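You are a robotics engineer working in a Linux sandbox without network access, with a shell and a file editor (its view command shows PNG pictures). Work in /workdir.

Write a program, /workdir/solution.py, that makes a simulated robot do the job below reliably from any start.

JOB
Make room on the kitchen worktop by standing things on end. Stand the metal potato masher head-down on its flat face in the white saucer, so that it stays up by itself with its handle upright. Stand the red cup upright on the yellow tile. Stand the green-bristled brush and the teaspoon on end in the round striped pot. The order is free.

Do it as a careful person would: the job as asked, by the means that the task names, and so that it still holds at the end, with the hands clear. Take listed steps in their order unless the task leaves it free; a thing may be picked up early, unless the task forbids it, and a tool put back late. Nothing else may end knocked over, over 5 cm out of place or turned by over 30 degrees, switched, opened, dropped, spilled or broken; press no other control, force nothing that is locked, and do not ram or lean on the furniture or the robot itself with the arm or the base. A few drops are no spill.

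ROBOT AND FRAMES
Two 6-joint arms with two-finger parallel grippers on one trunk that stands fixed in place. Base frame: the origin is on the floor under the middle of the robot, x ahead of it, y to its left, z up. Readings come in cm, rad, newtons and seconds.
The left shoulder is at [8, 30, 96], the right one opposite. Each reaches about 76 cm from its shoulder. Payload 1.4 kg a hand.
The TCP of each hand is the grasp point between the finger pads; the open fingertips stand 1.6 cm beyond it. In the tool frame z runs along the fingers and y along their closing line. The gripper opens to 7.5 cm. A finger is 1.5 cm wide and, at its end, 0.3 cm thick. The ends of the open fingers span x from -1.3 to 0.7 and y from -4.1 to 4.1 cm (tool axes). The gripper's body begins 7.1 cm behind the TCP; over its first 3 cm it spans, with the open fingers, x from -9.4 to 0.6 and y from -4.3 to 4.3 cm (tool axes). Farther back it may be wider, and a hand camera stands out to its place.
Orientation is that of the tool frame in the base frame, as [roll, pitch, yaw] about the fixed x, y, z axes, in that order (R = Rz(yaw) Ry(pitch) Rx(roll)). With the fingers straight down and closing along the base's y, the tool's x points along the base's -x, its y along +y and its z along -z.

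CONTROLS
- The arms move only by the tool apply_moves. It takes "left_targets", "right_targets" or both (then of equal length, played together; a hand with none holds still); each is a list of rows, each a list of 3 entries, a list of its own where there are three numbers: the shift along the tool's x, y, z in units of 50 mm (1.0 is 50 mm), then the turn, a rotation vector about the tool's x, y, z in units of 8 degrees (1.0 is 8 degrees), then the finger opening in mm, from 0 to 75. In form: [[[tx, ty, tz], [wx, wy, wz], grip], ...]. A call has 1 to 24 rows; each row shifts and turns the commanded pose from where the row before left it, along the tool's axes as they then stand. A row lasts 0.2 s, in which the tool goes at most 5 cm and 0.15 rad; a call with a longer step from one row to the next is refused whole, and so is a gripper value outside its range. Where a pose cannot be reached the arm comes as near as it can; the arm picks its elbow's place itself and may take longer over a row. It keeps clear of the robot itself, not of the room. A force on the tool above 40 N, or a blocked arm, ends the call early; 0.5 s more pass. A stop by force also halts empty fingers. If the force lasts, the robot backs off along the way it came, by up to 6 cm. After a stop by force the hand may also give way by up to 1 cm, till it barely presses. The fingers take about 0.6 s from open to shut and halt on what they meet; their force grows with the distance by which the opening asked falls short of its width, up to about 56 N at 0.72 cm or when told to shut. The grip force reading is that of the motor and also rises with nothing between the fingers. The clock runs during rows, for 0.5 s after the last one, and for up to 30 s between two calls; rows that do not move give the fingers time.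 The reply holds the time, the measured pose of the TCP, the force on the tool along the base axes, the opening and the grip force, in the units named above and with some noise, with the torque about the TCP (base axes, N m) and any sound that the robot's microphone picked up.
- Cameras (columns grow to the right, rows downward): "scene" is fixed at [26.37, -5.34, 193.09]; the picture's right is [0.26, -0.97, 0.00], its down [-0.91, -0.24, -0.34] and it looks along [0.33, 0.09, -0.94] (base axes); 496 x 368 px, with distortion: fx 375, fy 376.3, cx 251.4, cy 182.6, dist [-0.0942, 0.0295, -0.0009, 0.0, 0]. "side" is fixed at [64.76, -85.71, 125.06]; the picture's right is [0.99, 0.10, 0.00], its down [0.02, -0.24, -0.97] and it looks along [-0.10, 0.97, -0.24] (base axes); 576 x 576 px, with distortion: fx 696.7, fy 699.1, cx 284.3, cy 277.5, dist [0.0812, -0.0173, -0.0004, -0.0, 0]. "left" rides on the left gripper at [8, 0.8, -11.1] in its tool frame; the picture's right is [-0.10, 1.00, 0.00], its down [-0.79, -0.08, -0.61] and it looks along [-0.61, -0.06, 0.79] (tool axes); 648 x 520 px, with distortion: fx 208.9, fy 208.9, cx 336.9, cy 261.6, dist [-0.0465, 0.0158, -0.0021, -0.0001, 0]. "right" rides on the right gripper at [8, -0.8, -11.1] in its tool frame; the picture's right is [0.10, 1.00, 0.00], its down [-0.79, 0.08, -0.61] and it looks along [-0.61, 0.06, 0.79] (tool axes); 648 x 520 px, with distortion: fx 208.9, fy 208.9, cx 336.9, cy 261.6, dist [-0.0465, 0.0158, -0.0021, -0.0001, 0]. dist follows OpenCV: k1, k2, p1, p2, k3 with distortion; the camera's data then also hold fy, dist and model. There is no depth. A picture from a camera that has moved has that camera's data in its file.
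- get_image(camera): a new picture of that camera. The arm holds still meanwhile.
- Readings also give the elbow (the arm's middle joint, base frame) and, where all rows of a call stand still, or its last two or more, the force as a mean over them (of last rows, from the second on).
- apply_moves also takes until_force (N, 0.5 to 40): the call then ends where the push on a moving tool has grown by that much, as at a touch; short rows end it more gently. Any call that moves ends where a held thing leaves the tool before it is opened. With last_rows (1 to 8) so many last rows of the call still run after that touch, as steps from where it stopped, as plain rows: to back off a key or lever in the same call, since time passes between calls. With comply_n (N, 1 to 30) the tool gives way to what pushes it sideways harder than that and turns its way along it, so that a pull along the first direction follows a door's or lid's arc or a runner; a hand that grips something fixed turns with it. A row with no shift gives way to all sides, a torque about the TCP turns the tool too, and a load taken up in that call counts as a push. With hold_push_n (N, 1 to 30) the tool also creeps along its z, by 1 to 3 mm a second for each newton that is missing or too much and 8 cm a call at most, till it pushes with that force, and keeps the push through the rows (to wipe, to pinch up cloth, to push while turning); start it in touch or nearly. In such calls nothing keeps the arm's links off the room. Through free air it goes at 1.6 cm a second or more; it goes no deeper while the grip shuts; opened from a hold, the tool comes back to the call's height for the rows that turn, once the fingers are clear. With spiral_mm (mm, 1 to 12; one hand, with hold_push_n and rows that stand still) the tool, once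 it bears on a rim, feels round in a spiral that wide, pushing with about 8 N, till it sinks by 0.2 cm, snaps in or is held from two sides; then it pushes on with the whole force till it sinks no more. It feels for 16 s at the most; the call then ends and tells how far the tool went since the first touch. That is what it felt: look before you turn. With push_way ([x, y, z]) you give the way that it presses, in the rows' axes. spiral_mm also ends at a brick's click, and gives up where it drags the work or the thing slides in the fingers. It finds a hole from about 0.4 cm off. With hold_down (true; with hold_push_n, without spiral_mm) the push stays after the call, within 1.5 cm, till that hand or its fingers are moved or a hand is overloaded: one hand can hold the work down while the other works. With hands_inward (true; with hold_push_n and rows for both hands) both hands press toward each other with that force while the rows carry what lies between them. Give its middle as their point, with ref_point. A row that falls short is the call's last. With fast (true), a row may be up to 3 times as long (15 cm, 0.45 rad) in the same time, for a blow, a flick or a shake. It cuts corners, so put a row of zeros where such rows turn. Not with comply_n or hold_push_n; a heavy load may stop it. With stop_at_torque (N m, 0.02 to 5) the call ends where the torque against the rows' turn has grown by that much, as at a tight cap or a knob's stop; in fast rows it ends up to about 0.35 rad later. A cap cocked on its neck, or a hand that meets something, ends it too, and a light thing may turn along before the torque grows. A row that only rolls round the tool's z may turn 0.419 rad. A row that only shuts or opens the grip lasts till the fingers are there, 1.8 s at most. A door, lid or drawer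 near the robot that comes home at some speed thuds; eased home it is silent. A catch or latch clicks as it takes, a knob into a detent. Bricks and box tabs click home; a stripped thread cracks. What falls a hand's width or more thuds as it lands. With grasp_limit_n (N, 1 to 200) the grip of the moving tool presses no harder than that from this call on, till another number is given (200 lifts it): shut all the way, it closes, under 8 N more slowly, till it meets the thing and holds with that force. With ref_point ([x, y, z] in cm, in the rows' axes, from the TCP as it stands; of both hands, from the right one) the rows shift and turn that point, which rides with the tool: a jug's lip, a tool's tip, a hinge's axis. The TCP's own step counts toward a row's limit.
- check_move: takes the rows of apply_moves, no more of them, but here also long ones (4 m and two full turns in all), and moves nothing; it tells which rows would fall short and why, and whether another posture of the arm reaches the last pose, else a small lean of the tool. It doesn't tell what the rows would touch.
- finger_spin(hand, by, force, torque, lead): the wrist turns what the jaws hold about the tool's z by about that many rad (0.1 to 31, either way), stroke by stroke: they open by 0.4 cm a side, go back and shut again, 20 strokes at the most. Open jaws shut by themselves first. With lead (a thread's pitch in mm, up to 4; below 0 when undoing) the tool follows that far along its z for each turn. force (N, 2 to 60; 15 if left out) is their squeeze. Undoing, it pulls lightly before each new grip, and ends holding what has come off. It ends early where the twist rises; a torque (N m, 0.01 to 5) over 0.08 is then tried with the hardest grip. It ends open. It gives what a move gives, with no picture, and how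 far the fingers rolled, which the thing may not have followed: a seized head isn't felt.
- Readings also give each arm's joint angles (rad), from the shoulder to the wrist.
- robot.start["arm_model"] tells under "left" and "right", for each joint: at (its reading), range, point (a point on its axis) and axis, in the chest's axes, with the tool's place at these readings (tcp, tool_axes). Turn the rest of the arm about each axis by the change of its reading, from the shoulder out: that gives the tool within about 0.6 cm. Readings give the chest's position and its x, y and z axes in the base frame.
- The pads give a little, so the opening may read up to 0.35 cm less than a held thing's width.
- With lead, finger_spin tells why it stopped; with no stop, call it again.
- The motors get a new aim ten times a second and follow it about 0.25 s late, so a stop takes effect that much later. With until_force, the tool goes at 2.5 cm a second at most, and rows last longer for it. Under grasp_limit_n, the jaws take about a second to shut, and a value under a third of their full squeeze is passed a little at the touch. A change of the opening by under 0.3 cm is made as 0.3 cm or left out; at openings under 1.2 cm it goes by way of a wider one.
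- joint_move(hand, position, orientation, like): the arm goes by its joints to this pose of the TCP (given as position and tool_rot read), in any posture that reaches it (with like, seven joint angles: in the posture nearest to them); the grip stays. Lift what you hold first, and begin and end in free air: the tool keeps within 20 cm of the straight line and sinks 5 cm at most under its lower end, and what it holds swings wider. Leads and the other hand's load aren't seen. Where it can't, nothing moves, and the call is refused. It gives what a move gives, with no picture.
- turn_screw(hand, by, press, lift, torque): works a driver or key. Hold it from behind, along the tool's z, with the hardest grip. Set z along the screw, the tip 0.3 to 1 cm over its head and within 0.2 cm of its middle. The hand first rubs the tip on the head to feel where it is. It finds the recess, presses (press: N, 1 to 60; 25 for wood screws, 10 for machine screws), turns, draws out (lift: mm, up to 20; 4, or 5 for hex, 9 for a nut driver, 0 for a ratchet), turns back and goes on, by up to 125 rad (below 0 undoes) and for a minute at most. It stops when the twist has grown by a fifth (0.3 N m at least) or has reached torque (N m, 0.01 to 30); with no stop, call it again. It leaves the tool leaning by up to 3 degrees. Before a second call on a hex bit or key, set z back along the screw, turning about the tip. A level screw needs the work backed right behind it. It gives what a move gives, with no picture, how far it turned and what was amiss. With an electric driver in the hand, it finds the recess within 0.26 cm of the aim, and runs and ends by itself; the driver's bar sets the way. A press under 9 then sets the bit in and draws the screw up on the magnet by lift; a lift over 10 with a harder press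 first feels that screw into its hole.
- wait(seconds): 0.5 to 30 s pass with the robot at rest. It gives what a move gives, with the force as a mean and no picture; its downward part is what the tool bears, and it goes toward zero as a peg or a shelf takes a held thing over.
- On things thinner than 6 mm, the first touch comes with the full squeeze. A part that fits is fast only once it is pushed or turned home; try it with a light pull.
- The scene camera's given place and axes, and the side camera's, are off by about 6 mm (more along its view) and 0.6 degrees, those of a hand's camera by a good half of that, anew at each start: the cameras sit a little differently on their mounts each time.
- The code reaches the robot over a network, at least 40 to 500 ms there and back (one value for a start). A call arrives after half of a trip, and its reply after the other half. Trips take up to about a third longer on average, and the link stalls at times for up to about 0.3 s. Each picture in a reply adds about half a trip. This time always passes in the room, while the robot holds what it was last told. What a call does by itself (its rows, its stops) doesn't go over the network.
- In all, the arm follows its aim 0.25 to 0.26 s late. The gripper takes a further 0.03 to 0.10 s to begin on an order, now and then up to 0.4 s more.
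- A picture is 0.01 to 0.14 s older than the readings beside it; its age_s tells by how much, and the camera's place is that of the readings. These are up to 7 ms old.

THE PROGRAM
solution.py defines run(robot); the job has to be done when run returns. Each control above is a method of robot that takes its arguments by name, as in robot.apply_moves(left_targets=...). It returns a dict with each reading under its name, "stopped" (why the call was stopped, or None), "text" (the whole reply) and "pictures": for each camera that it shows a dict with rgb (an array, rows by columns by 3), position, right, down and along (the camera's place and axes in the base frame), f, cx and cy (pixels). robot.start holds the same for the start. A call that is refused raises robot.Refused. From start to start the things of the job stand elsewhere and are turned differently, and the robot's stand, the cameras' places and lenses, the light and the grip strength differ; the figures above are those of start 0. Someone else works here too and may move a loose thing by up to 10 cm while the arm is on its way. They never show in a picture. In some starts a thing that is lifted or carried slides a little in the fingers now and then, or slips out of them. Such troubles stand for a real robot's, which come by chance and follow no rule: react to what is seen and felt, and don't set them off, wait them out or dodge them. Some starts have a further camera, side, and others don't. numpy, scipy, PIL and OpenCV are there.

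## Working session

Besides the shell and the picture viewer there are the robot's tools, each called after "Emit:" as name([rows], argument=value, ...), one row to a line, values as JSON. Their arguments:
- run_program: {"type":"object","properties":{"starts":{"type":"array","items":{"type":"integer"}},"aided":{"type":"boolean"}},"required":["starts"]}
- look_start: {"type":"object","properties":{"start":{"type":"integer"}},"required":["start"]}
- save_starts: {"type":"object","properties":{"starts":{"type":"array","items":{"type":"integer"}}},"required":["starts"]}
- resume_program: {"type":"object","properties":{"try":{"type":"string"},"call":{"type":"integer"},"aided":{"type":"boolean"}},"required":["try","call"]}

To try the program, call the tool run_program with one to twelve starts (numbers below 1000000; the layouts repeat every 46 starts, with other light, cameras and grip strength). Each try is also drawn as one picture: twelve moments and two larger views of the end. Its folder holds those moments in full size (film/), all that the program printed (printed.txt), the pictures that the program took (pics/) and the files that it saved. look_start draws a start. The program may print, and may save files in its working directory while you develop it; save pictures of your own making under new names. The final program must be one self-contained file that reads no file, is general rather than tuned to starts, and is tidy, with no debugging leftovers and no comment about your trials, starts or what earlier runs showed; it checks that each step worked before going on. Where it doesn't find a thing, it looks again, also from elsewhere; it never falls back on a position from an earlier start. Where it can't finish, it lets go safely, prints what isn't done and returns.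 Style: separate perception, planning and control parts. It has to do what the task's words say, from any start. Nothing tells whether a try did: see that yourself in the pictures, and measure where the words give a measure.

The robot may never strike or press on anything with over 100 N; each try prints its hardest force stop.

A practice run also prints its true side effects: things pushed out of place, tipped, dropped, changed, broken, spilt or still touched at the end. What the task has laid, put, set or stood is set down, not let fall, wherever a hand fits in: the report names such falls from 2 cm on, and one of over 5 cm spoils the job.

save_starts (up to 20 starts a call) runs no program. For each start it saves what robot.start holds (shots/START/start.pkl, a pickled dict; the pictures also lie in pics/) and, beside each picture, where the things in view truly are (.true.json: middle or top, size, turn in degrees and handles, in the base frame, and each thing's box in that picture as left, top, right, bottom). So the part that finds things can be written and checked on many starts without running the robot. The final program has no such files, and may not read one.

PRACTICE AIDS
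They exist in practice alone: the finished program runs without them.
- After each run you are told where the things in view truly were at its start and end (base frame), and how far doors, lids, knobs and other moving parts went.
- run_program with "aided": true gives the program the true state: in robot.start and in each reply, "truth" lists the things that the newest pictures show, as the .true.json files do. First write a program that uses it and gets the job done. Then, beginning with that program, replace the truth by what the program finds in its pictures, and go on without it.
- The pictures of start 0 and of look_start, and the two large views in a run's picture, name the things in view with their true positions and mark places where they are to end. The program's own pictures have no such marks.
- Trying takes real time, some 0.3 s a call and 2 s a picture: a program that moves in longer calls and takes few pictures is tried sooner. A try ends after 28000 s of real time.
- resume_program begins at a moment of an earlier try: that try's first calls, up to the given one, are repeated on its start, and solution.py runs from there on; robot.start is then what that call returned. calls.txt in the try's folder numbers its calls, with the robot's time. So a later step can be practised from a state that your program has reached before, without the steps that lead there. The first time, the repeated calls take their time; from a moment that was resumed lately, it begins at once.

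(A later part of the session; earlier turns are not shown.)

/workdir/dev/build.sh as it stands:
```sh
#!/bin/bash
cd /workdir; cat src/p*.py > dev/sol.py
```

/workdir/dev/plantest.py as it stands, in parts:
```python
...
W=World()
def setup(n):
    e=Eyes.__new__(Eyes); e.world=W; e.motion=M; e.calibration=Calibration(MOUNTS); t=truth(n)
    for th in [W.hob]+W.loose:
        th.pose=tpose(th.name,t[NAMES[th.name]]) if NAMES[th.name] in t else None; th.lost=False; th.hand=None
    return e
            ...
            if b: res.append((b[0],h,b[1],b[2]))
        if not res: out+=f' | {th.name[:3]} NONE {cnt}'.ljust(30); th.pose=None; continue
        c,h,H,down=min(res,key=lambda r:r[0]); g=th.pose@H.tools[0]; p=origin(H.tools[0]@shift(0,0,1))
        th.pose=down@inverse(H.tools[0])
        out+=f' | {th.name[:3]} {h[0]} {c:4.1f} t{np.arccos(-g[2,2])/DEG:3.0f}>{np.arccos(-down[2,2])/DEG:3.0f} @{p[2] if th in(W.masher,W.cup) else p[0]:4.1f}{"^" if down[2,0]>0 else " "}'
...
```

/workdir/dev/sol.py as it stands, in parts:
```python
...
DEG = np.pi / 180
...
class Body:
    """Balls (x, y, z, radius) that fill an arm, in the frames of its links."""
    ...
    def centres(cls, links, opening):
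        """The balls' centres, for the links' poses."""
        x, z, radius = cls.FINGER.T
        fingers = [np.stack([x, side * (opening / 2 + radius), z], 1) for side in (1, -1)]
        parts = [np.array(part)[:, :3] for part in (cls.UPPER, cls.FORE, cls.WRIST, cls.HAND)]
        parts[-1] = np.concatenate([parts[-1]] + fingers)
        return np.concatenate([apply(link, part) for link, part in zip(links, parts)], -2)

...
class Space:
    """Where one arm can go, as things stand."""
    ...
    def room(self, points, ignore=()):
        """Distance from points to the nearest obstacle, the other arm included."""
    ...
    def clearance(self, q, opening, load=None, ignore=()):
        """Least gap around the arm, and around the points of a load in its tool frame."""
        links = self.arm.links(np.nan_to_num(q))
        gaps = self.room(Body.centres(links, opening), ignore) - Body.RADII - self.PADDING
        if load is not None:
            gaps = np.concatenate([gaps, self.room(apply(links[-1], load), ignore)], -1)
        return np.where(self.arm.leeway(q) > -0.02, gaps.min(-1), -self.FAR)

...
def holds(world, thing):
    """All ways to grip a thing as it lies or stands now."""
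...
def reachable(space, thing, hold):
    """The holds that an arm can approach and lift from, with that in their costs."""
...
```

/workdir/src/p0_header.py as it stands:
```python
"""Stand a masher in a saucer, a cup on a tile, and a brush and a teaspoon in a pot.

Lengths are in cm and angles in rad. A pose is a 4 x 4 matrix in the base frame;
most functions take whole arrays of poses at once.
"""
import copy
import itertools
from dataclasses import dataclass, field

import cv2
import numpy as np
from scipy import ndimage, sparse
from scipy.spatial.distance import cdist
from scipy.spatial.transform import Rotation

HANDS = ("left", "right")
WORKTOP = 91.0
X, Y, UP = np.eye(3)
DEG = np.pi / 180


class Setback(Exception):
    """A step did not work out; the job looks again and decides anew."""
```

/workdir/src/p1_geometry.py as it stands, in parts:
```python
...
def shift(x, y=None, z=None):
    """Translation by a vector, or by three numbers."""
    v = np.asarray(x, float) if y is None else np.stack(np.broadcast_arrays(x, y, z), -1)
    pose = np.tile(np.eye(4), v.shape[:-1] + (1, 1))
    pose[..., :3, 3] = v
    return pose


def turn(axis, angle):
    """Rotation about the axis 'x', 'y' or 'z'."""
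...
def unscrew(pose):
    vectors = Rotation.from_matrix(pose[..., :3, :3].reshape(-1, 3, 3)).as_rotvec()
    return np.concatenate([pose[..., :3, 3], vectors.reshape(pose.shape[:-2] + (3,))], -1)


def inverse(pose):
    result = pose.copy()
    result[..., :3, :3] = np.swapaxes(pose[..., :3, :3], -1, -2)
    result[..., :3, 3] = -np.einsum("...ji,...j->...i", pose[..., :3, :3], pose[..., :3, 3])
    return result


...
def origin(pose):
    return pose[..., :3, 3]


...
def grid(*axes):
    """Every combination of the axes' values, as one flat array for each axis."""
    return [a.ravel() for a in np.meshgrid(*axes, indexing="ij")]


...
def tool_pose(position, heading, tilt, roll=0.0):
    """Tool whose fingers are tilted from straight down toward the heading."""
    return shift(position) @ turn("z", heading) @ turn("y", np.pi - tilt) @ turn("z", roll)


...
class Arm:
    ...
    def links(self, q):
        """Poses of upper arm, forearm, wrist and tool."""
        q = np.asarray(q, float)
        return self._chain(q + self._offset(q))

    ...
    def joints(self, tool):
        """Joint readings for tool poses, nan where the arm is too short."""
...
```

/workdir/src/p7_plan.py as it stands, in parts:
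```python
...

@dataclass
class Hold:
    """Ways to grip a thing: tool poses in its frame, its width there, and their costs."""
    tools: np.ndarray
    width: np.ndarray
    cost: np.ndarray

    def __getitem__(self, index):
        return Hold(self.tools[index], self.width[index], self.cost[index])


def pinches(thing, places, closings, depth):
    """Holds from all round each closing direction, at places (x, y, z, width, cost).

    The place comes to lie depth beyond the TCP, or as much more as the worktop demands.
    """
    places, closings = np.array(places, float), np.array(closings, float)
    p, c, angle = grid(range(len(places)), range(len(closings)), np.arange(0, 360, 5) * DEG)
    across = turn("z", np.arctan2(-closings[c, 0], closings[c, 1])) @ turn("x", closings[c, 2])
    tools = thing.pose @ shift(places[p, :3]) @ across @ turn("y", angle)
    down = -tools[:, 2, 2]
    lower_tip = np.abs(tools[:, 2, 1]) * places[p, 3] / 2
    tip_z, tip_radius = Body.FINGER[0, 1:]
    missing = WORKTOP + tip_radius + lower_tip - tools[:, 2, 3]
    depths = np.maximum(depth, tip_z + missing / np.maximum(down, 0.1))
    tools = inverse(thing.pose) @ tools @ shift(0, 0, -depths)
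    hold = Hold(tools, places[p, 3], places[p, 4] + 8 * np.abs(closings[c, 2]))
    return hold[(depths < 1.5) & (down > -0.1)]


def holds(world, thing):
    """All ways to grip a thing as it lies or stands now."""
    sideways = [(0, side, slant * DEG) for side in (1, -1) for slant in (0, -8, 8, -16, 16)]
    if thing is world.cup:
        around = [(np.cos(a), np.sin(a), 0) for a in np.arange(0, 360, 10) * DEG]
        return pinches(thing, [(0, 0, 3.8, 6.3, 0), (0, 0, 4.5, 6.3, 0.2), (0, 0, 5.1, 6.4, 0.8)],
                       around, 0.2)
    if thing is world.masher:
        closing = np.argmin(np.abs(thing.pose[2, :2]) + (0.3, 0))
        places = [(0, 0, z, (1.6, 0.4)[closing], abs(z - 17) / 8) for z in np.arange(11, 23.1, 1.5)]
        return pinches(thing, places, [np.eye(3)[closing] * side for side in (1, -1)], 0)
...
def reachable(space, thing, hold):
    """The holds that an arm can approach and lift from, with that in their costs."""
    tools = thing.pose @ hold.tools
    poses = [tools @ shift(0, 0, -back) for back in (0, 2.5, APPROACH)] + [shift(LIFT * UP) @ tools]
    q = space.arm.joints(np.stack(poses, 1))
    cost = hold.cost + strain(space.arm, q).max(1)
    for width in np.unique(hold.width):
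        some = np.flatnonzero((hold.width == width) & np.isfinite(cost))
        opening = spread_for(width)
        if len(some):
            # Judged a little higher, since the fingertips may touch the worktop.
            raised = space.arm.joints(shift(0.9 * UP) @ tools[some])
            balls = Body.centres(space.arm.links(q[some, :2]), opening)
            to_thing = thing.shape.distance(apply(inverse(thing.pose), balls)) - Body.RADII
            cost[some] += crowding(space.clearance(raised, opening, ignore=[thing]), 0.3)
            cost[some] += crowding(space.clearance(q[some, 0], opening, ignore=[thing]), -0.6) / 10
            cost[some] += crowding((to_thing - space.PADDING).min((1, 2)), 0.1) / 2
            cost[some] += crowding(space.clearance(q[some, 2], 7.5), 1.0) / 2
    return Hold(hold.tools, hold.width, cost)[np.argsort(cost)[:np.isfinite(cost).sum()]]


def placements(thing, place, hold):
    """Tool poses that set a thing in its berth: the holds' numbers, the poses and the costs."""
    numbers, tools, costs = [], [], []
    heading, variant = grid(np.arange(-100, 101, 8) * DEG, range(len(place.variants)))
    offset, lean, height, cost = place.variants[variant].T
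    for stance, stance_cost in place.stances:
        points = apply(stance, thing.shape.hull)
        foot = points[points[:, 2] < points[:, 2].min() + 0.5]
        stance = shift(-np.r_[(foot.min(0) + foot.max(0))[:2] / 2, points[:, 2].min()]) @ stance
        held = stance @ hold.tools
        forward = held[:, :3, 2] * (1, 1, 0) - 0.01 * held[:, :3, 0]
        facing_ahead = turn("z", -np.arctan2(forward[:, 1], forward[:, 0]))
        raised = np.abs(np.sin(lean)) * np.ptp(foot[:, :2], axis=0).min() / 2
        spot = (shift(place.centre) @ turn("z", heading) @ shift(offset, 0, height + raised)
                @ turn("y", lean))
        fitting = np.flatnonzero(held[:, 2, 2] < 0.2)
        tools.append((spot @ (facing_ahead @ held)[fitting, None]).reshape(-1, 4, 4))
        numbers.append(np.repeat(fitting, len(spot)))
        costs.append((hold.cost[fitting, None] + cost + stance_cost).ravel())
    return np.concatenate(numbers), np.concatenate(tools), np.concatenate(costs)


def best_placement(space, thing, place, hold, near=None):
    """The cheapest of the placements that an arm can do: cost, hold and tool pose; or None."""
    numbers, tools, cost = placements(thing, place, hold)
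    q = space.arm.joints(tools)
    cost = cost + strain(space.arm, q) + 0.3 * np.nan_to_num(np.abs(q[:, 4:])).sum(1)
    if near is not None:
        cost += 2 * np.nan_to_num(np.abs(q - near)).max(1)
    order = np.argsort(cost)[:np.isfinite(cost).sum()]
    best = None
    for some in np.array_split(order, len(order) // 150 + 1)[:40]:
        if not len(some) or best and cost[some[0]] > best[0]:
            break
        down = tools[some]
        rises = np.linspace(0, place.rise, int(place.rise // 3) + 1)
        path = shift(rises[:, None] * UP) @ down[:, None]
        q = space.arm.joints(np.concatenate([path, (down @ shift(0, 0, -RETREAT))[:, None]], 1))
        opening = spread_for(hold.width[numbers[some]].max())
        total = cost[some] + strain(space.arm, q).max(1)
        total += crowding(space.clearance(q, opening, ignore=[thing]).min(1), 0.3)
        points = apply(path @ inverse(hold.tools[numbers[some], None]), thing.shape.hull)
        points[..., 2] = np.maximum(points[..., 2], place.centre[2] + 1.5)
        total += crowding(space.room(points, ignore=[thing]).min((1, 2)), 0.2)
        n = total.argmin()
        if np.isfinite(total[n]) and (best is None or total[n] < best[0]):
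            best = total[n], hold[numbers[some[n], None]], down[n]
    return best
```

```bash
cd /workdir/dev && export OMP_NUM_THREADS=1 OPENBLAS_NUM_THREADS=1 && cat > t.py <<'E'
from plantest import *
e=setup(9); sp=Space(e,'left'); th=W.masher
H0=holds(W,th); print(len(H0.cost))
H=reachable(sp,th,H0)
for T,c in zip(H.tools,H.cost): print(origin(T),round(np.arccos(-T[2,2])/DEG),round(c,2),sp.arm.joints(th.pose@T))
for z in (108,111,114):
  for t in (70,80,90):
    T=tool_pose([62,2.2,z],0,t*DEG); q=sp.arm.joints(T); q2=sp.arm.joints(T@shift(0,0,-7)); g=sp.room(Body.centres(sp.arm.links(np.nan_to_num(q2)),7.5))-Body.RADII-sp.PADDING
    print(z,t,q,sp.clearance(q,2.4,ignore=[th]),sp.clearance(q2,7.5),g.argmin(),sp.arm.joints(tool_pose([75,23,z+3],-6*DEG,t*DEG)))
E
python t.py
```

```text
702
[ 0.   0.  21.5] 75 0.65 [-0.6   0.66  0.89  0.33 -0.57 -0.17]
[ 0.   0.  21.5] 80 0.67 [-0.6   0.59  1.08  0.11 -0.59 -0.12]
[ 0.  0. 23.] 80 0.84 [-0.6   0.61  1.    0.17 -0.59 -0.12]
[ 0.  0. 23.] 85 0.84 [-0.61  0.56  1.16 -0.04 -0.61 -0.06]
[ 0.  0. 20.] 75 1.07 [-0.6   0.64  0.99  0.26 -0.57 -0.17]
[ 0.   0.  18.5] 70 1.51 [-0.59  0.7   0.87  0.42 -0.55 -0.22]
[ 0.  0. 23.] 75 1.89 [-0.6   0.69  0.78  0.41 -0.57 -0.17]
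108 70 [-0.59  0.68  0.96  0.34 -0.55 -0.22] -1.8692236185073854 2.2780786514282223 26 [-0.1  nan  nan  nan  0.   0. ]
108 80 [-0.6   0.59  1.27 -0.08 -0.59 -0.12] -2.4669873058795933 -0.5547920703887941 26 [-0.1   0.86  0.7   0.19  0.    0.  ]
108 90 [-0.62  0.57  1.47 -0.47 -0.62  0.  ] -1.8692236185073854 -2.9000000000000004 26 [-0.1   0.75  1.05 -0.23  0.   -0.  ]
111 70 [-0.59  0.73  0.76  0.5  -0.55 -0.22] 1.1078048706054686 4.949543634192913 26 [-0.1  nan  nan  nan  0.   0. ]
111 80 [-0.6   0.59  1.15  0.04 -0.59 -0.12] -1.079972529411316 1.487482166290283 26 [-0.1  nan  nan  nan  0.   0. ]
111 90 [-0.62  0.55  1.39 -0.36 -0.62  0.  ] -2.19289323091507 -1.3588965177536012 26 [-0.1   0.77  0.91 -0.11  0.   -0.  ]
114 70 [-0.59   nan   nan   nan -0.55 -0.22] -1000.0 4.788964941157945 20 [-0.1  nan  nan  nan  0.   0. ]
114 80 [-0.6   0.61  1.    0.17 -0.59 -0.12] 1.9020233929703834 4.069536935924794 26 [-0.1  nan  nan  nan  0.   0. ]
114 90 [-0.62  0.54  1.28 -0.25 -0.62  0.  ] 0.06858549118041979 0.5910600185394286 26 [-0.1   0.81  0.71  0.05  0.   -0.  ]
```

```bash
cd /workdir && python - <<'E'
p='/workdir/src/p7_plan.py'; s=open(p).read()
i=s.index('@dataclass\nclass Hold'); j=s.index('@dataclass\nclass Berth')
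s=s[:i]+'''@dataclass
class Hold:
    """Ways to grip a thing, with the width that the fingers must pass and a cost.

    tools are the tool's poses in the thing's frame before the fingers shut, seated after.
    """
    tools: np.ndarray
    seated: np.ndarray
    width: np.ndarray
    cost: np.ndarray

    def __getitem__(self, index):
        return Hold(self.tools[index], self.seated[index], self.width[index], self.cost[index])


def pinches(thing, places, closings, slants, depth=0.0):
    """Holds at places (x, y, z, width, cost), from all round each closing direction.

    closings turn the closing line from the thing's y about its z. slants (a pose and a cost
    each) set the hand askew, which the fingers straighten out as they shut. The place comes to
    lie depth beyond the TCP, or as much more as the worktop demands.
    """
    places = np.array(places, float)
    skews, skew_costs = map(np.array, zip(*slants))
    p, s, closing, angle = grid(range(len(places)), range(len(slants)), np.array(closings) * DEG,
                                np.arange(0, 360, 5) * DEG)
    aimed = turn("z", closing) @ turn("y", angle)
    tools = shift(places[p, :3]) @ skews[s] @ aimed
    height, down, aslant = (thing.pose @ tools)[:, 2, [3, 2, 1]].T * np.c_[[1, -1, 1]]
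    tip_z, tip_radius = Body.FINGER[0, 1:]
    missing = WORKTOP + tip_radius + np.abs(aslant) * places[p, 3] / 2 - height
    depths = np.maximum(depth, tip_z + missing / np.maximum(down, 0.1))
    back = shift(0, 0, -depths)
    hold = Hold(tools @ back, shift(places[p, :3]) @ aimed @ back, places[p, 3],
                places[p, 4] + skew_costs[s])
    return hold[(depths < 1.5) & (down > -0.1)]


def holds(world, thing):
    """All ways to grip a thing as it lies or stands now."""
    if thing is world.cup:
        return pinches(thing, [(0, 0, 3.8, 6.3, 0), (0, 0, 4.5, 6.3, 0.2), (0, 0, 5.1, 6.4, 0.8)],
                       range(0, 360, 10), [(np.eye(4), 0)], 0.2)
    if thing is world.masher:
        edgewise = abs(thing.pose[2, 1]) > 0.7
        places = [(0, 0, z, 1.6 if edgewise else 0.9, abs(z - 16) / 10) for z in np.arange(11, 23, 1.5)]
        return pinches(thing, places, (90, 270) if edgewise else (0, 180),
                       [(turn("z", a * DEG), (a / 25) ** 2) for a in range(-30, 31, 6)])
    slants = [(turn("z", a * DEG) @ turn("x", b * DEG), (a / 12) ** 2 + (b / 8) ** 2)
              for a in (-16, -8, 0, 8, 16) for b in (-14, -7, 0, 7, 14)]
    if thing is world.brush:
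        places = [(x, 0, 0.55, 1.9, 0) for x in (-7, -5, -4, -3, -1, 1)]
        places += [(2.2, 0, 0.55, 2.3, 0), (3.2, 0, 0.55, 2.3, 0), (5.2, 0, 0.55, 3.4, 0.5)]
    else:
        places = [(-5.5, 0, 0.18, 0.7, 0.8), (-4.7, 0, 0.27, 0.7, 0.3), (-4, 0, 0.35, 0.7, 0),
                  (-3.2, 0, 0.5, 0.7, 0), (-2.4, 0, 0.63, 0.7, 0), (0, 0, 1.0, 0.45, 0.5),
                  (4.8, 0, 1.0, 2.9, 2)]
    return pinches(thing, places, (0, 180), slants)


'''+s[j:]
s=s.replace("return Hold(hold.tools, hold.width, cost)[","return replace(hold, cost=cost)[").replace("held = stance @ hold.tools","held = stance @ hold.seated").replace("inverse(hold.tools[numbers[some], None])","inverse(hold.seated[numbers[some], None])")
open(p,'w').write(s)
p='/workdir/src/p0_header.py'; s=open(p).read()
s=s.replace("import dataclass, field","import dataclass, field, replace"); open(p,'w').write(s)
p='/workdir/dev/plantest.py'; s=open(p).read()
s=s.replace(".ljust(30); th.pose=None; continue",".ljust(33); th.pose=shift(75,23,191); continue").replace("th.pose=down@inverse(H.tools[0])","th.pose=down@inverse(H.seated[0]); sk=np.linalg.norm(unscrew(H.tools[0]@inverse(H.seated[0]))[3:])/DEG").replace('''else " "}\'''','''else " "}s{sk:2.0f}\'''').replace("H[:150]","H[:400]")
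open(p,'w').write(s)
E
cd dev; bash build.sh; export OMP_NUM_THREADS=1 OPENBLAS_NUM_THREADS=1; (python plantest.py 0 2 > a.txt & python plantest.py 1 2 > b.txt; wait); sort -n a.txt b.txt | sed 's/  */ /g'
```

```text
 0 | mas l 1.4 t 90> 90 @21.5 s18 | cup r 0.5 t 55> 55 @ 3.3 s 0 | tea r 8.3 t 30> 54 @ 4.6 s 8 | bru r 7.6 t 36> 55 @-7.1 s17 28
 1 | mas l 1.1 t 80> 80 @18.3 s18 | cup l 7.1 t 60> 66 @ 4.7 s 0 | tea NONE [1650, 6] | bru l 3.5 t 12> 94 @ 3.2 s 7 14
 2 | mas l 1.1 t 85> 85 @19.9 s18 | cup r 0.7 t 55> 55 @ 3.3 s 0 | tea NONE [962, 0] | bru l 5.8 t 15> 75 @-4.0^s 0 12
 3 | mas l 1.1 t 85> 85 @19.9 s18 | cup r 0.5 t 55> 55 @ 3.3 s 0 | tea l 5.4 t 7> 84 @-5.5 s 7 | bru l 3.9 t 10> 94 @ 2.2 s 0 19
 4 | mas l 1.1 t 85> 85 @19.9 s18 | cup r 0.4 t 55> 55 @ 3.3 s 0 | tea l 2.8 t 25> 65 @-5.7 s 0 | bru l 5.7 t 14> 90 @ 3.2 s14 18
 5 | mas l 1.1 t 85> 85 @19.9 s18 | cup r 0.4 t 55> 55 @ 3.3 s 0 | tea l 4.7 t 5> 79 @-4.7 s 0 | bru l 2.6 t 21> 70 @ 3.3 s 7 11
 6 | mas l 1.1 t 85> 85 @19.9 s18 | cup r 0.4 t 55> 55 @ 3.3 s 0 | tea l 2.5 t 20> 70 @-5.6 s 0 | bru l 7.8 t 15> 85 @-3.0 s14 20
 7 | mas l 1.1 t 85> 85 @19.9 s18 | cup r 0.4 t 50> 50 @ 3.3 s 0 | tea NONE [1129, 396] | bru l 4.0 t 25> 65 @-5.0 s 0 17
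 8 | mas l 1.1 t 85> 85 @19.9 s18 | cup r 0.4 t 50> 50 @ 3.3 s 0 | tea l 4.1 t 0> 84 @-5.5 s 0 | bru l 3.2 t 20> 70 @ 3.2 s 8 18
 9 | mas l 1.1 t 85> 85 @19.9 s18 | cup r 0.4 t 55> 55 @ 3.3 s 0 | tea r 7.5 t 30> 66 @-5.7^s 0 | bru l 4.4 t 21> 70 @ 3.3 s 7 18
10 | mas l 1.1 t 85> 85 @19.9 s18 | cup r 0.4 t 55> 55 @ 3.3 s 0 | tea l 5.4 t 10> 94 @-5.4 s 0 | bru l 1.9 t 30> 60 @ 3.2 s 0 10
11 | mas l 1.1 t 85> 85 @19.9 s18 | cup r 0.4 t 55> 55 @ 3.3 s 0 | tea NONE [1053, 9] | bru l 4.0 t 10> 94 @ 2.2 s 0 15
12 | mas l 1.0 t 75> 75 @18.2 s12 | cup r 0.4 t 50> 50 @ 3.3 s 0 | tea l 4.1 t 0> 84 @-5.5 s 0 | bru NONE [1859, 0] 18
13 | mas l 1.1 t 85> 85 @19.9 s18 | cup r 0.4 t 50> 50 @ 3.3 s 0 | tea l 3.5 t 15> 75 @-5.6 s 8 | bru l 3.6 t 17> 75 @ 3.2 s11 16
14 | mas l 1.1 t 85> 85 @19.9 s18 | cup r 0.5 t 55> 55 @ 3.3 s 0 | tea r 15.0 t 37> 61 @-5.0^s16 | bru NONE [1089, 0] 15
15 | mas l 1.1 t 75> 75 @18.2 s12 | cup r 0.5 t 55> 55 @ 3.3 s 0 | tea l 4.8 t 5> 89 @-5.5 s 0 | bru l 3.3 t 10> 80 @ 3.2 s 0 18
16 | mas l 1.0 t 75> 75 @18.2 s12 | cup r 1.0 t 55> 55 @ 3.3 s 0 | tea l 4.5 t 20> 70 @-4.8 s 8 | bru l 5.0 t 21> 70 @ 3.3 s17 20
17 | mas l 1.1 t 85> 85 @19.9 s18 | cup r 0.4 t 50> 50 @ 3.3 s 0 | tea l 4.8 t 10> 94 @-5.4 s 0 | bru r 3.8 t 30> 60 @ 5.2 s 0 23
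18 | mas l 1.1 t 85> 85 @19.9 s18 | cup r 0.4 t 45> 45 @ 3.2 s 0 | tea l 4.8 t 10> 94 @-5.4 s 0 | bru l 3.8 t 21> 70 @ 3.3 s 7 10
19 | mas l 1.1 t 85> 85 @19.9 s18 | cup r 0.4 t 50> 50 @ 3.3 s 0 | tea l 5.7 t 9> 89 @-5.5 s 7 | bru l 4.2 t 21> 70 @ 3.3 s11 14
20 | mas l 1.0 t 75> 75 @18.2 s12 | cup r 0.4 t 45> 45 @ 3.2 s 0 | tea l 3.9 t 0> 84 @-5.5 s 0 | bru l 4.2 t 15> 75 @-7.0 s 8 18
21 | mas l 1.0 t 75> 75 @18.2 s12 | cup r 0.5 t 55> 55 @ 3.3 s 0 | tea r 10.0 t 40> 50 @ 4.4^s 0 | bru l 4.9 t 10>100 @-5.0 s 0 18
22 | mas l 1.1 t 85> 85 @19.9 s18 | cup r 0.6 t 55> 55 @ 3.3 s 0 | tea NONE [1987, 286] | bru l 9.9 t 24> 70 @ 1.1 s21 17
23 | mas l 1.1 t 85> 85 @19.9 s18 | cup r 0.4 t 45> 45 @ 3.2 s 0 | tea NONE [2073, 342] | bru l 9.1 t 28> 65 @-3.1 s21 18
24 | mas l 1.1 t 80> 80 @18.3 s18 | cup r 0.4 t 55> 55 @ 3.3 s 0 | tea l 3.0 t 15> 75 @-5.6 s 0 | bru l 5.2 t 20> 70 @ 3.2^s 0 18
25 | mas l 1.1 t 80> 80 @18.3 s18 | cup r 0.4 t 55> 55 @ 3.3 s 0 | tea l 3.3 t 10> 74 @-5.6 s 0 | bru l 6.6 t 25> 71 @-3.0^s 0 17
26 | mas l 1.1 t 75> 75 @18.2 s12 | cup r 0.4 t 50> 50 @ 3.3 s 0 | tea l 4.0 t 0> 84 @-5.5 s 0 | bru l 5.1 t 17> 75 @-3.0 s 7 18
27 | mas l 1.1 t 75> 75 @18.2 s12 | cup r 0.4 t 45> 45 @ 3.2 s 0 | tea l 3.4 t 10> 80 @-5.6 s 0 | bru l 1.8 t 20> 70 @ 3.2 s 0 15
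28 | mas l 1.1 t 85> 85 @19.9 s18 | cup r 0.4 t 50> 50 @ 3.3 s 0 | tea r 10.7 t 17> 75 @-5.6^s11 | bru l 5.3 t 25> 71 @-5.0 s 0 19
29 | mas l 1.1 t 85> 85 @19.9 s18 | cup r 0.4 t 50> 50 @ 3.3 s 0 | tea r 9.5 t 21> 76 @-5.7^s11 | bru l 4.3 t 20> 76 @ 3.2 s 0 17
30 | mas l 1.1 t 85> 85 @19.9 s18 | cup r 0.8 t 55> 55 @ 3.3 s 0 | tea l 6.3 t 7> 84 @-4.7 s11 | bru l 4.3 t 30> 60 @-3.0 s 8 18
31 | mas l 1.1 t 85> 85 @19.9 s18 | cup r 0.4 t 45> 45 @ 3.2 s 0 | tea l 2.5 t 20> 70 @-5.6 s 0 | bru NONE [1038, 58] 19
32 | mas l 1.1 t 75> 75 @18.2 s12 | cup r 0.4 t 35> 35 @ 3.1 s 0 | tea l 3.0 t 15> 75 @-5.6 s 0 | bru l 3.8 t 9> 95 @ 2.2 s 7 21
33 | mas l 1.1 t 85> 85 @19.9 s18 | cup r 0.4 t 50> 50 @ 3.3 s 0 | tea NONE [1953, 702] | bru l 4.7 t 15> 75 @ 3.2^s 0 19
34 | mas l 1.0 t 75> 75 @18.2 s12 | cup r 0.4 t 55> 55 @ 3.3 s 0 | tea l 3.9 t 5> 89 @-5.5 s 0 | bru l 2.5 t 12> 80 @ 3.2 s 7 15
35 | mas l 1.0 t 75> 75 @18.2 s12 | cup r 0.4 t 45> 45 @ 3.2 s 0 | tea l 4.0 t 5> 89 @-5.5 s 0 | bru l 7.9 t 35> 61 @-3.0^s 0 14
36 | mas l 1.1 t 85> 85 @19.9 s18 | cup r 0.4 t 55> 55 @ 3.3 s 0 | tea l 2.9 t 20> 70 @-5.6 s 0 | bru l 2.7 t 20> 70 @ 5.2 s 8 16
37 | mas l 1.0 t 75> 75 @18.2 s12 | cup r 0.6 t 30> 30 @ 3.1 s 0 | tea l 4.0 t 5> 79 @-4.7 s 0 | bru l 1.6 t 15> 75 @ 3.2 s 0 20
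38 | mas l 1.4 t 90> 90 @21.5 s18 | cup r 0.5 t 55> 55 @ 3.3 s 0 | tea l 5.3 t 10> 94 @-5.4 s 0 | bru l 5.8 t 15> 95 @ 3.2 s14 22
39 | mas l 1.1 t 85> 85 @19.9 s18 | cup r 0.4 t 55> 55 @ 3.3 s 0 | tea l 4.9 t 5> 89 @-5.5 s 0 | bru l 6.6 t 25> 65 @ 2.2^s 0 17
40 | mas l 1.0 t 75> 75 @18.2 s12 | cup r 0.4 t 45> 45 @ 3.2 s 0 | tea l 4.2 t 0> 84 @-5.5 s 0 | bru l 3.0 t 30> 60 @-4.0 s 0 15
41 | mas l 1.1 t 85> 85 @19.9 s18 | cup r 1.0 t 60> 60 @ 4.1 s 0 | tea l 4.1 t 0> 84 @-5.5 s 0 | bru l 6.6 t 25> 65 @ 2.2^s 0 18
42 | mas l 1.1 t 85> 85 @19.9 s18 | cup r 1.2 t 55> 55 @ 3.3 s 0 | tea NONE [1306, 1] | bru l 3.8 t 10> 94 @ 2.2 s 0 15
43 | mas l 1.1 t 85> 85 @19.9 s18 | cup r 0.4 t 55> 55 @ 3.3 s 0 | tea NONE [1895, 0] | bru l 4.4 t 21> 70 @ 3.3 s11 12
44 | mas l 1.4 t 90> 90 @21.5 s18 | cup r 5.8 t 60> 66 @ 4.7 s 0 | tea l 5.0 t 30> 66 @-4.9 s 8 | bru NONE [685, 0] 11
45 | mas l 1.1 t 85> 85 @19.9 s18 | cup r 0.4 t 55> 55 @ 3.3 s 0 | tea l 3.7 t 25> 59 @-5.7 s 8 | bru l 4.1 t 30> 60 @-3.0 s 8 20
```

```bash
cd /workdir && ls -la . src dev runs | head -120 && wc -l src/*.py
```

```text
.:
total 64
drwxr-xr-x  9 agent agent  4096 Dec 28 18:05 .
drwxr-xr-x 22 root  root   4096 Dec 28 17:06 ..
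drwxr-xr-x  2 agent agent  4096 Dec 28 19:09 dev
drwxr-xr-x  2 agent agent  4096 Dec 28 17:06 pics
drwxr-xr-x  9 agent agent  4096 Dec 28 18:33 runs
drwxr-xr-x 62 agent agent  4096 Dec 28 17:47 shots
-rw-r--r--  1 agent agent 21644 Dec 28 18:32 solution.py
drwxr-xr-x  2 agent agent  4096 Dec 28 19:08 src
drwxr-xr-x  3 agent agent  4096 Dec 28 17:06 start0
drwxr-xr-x  2 agent agent  4096 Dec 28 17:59 view

dev:
total 188
drwxr-xr-x 2 agent agent  4096 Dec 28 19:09 .
drwxr-xr-x 9 agent agent  4096 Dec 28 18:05 ..
-rw-r--r-- 1 agent agent  3088 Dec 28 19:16 a.txt
-rw-r--r-- 1 agent agent  3089 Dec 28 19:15 b.txt
-rw-r--r-- 1 agent agent  5658 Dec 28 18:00 ba0.py
-rwxr-xr-x 1 agent agent    52 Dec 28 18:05 build.sh
-rw-r--r-- 1 agent agent  1564 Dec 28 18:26 cal1.py
-rw-r--r-- 1 agent agent  1997 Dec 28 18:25 cal2.py
-rw-r--r-- 1 agent agent  2182 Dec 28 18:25 cal3.py
-rw-r--r-- 1 agent agent   923 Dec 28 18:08 common.py
-rw-r--r-- 1 agent agent  1994 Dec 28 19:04 data.py
-rw-r--r-- 1 agent agent   695 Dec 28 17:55 explore1.py
-rw-r--r-- 1 agent agent  2352 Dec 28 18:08 explore2.py
-rw-r--r-- 1 agent agent  2382 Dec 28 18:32 explore3.py
-rw-r--r-- 1 agent agent  1665 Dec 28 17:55 explore_base.py
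-rw-r--r-- 1 agent agent  1546 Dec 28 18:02 fit0.py
-rw-r--r-- 1 agent agent  1415 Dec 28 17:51 kin0.py
-rw-r--r-- 1 agent agent   772 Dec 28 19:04 m10.py
-rw-r--r-- 1 agent agent   617 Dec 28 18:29 m2.py
-rw-r--r-- 1 agent agent   676 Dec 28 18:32 m3.py
-rw-r--r-- 1 agent agent  1289 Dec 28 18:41 m4.py
-rw-r--r-- 1 agent agent  1250 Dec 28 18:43 m5.py
-rw-r--r-- 1 agent agent   534 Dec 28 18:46 m6.py
-rw-r--r-- 1 agent agent  1190 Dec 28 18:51 m7.py
-rw-r--r-- 1 agent agent  1195 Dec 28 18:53 m8.py
-rw-r--r-- 1 agent agent  1025 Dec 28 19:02 m9.py
-rw-r--r-- 1 agent agent  2300 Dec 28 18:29 meas.py
-rw-r--r-- 1 agent agent  1733 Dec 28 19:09 plantest.py
-rw-r--r-- 1 agent agent 68938 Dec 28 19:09 sol.py
-rw-r--r-- 1 agent agent   594 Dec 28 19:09 t.py

runs:
total 36
drwxr-xr-x 9 agent agent 4096 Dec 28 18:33 .
drwxr-xr-x 9 agent agent 4096 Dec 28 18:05 ..
drwxr-xr-x 4 agent agent 4096 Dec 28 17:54 004_start2
drwxr-xr-x 4 agent agent 4096 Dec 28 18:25 005_start13
drwxr-xr-x 4 agent agent 4096 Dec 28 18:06 005_start3
drwxr-xr-x 4 agent agent 4096 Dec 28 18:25 005_start7
drwxr-xr-x 4 agent agent 4096 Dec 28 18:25 006_start10
drwxr-xr-x 4 agent agent 4096 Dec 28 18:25 006_start9
drwxr-xr-x 4 agent agent 4096 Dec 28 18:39 007_start0

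src:
total 92
drwxr-xr-x 2 agent agent  4096 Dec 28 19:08 .
drwxr-xr-x 9 agent agent  4096 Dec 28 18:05 ..
-rw-r--r-- 1 agent agent   636 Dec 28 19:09 p0_header.py
-rw-r--r-- 1 agent agent  6407 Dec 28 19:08 p1_geometry.py
-rw-r--r-- 1 agent agent 12378 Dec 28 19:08 p2_shapes.py
-rw-r--r-- 1 agent agent  6016 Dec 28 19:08 p3_views.py
-rw-r--r-- 1 agent agent 10059 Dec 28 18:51 p4_calib.py
-rw-r--r-- 1 agent agent  6495 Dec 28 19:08 p5_fit.py
-rw-r--r-- 1 agent agent 10772 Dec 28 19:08 p6_world.py
-rw-r--r-- 1 agent agent 16175 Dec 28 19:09 p7_plan.py
   25 src/p0_header.py
  162 src/p1_geometry.py
  256 src/p2_shapes.py
  119 src/p3_views.py
  184 src/p4_calib.py
  128 src/p5_fit.py
  235 src/p6_world.py
  308 src/p7_plan.py
 1417 total
```

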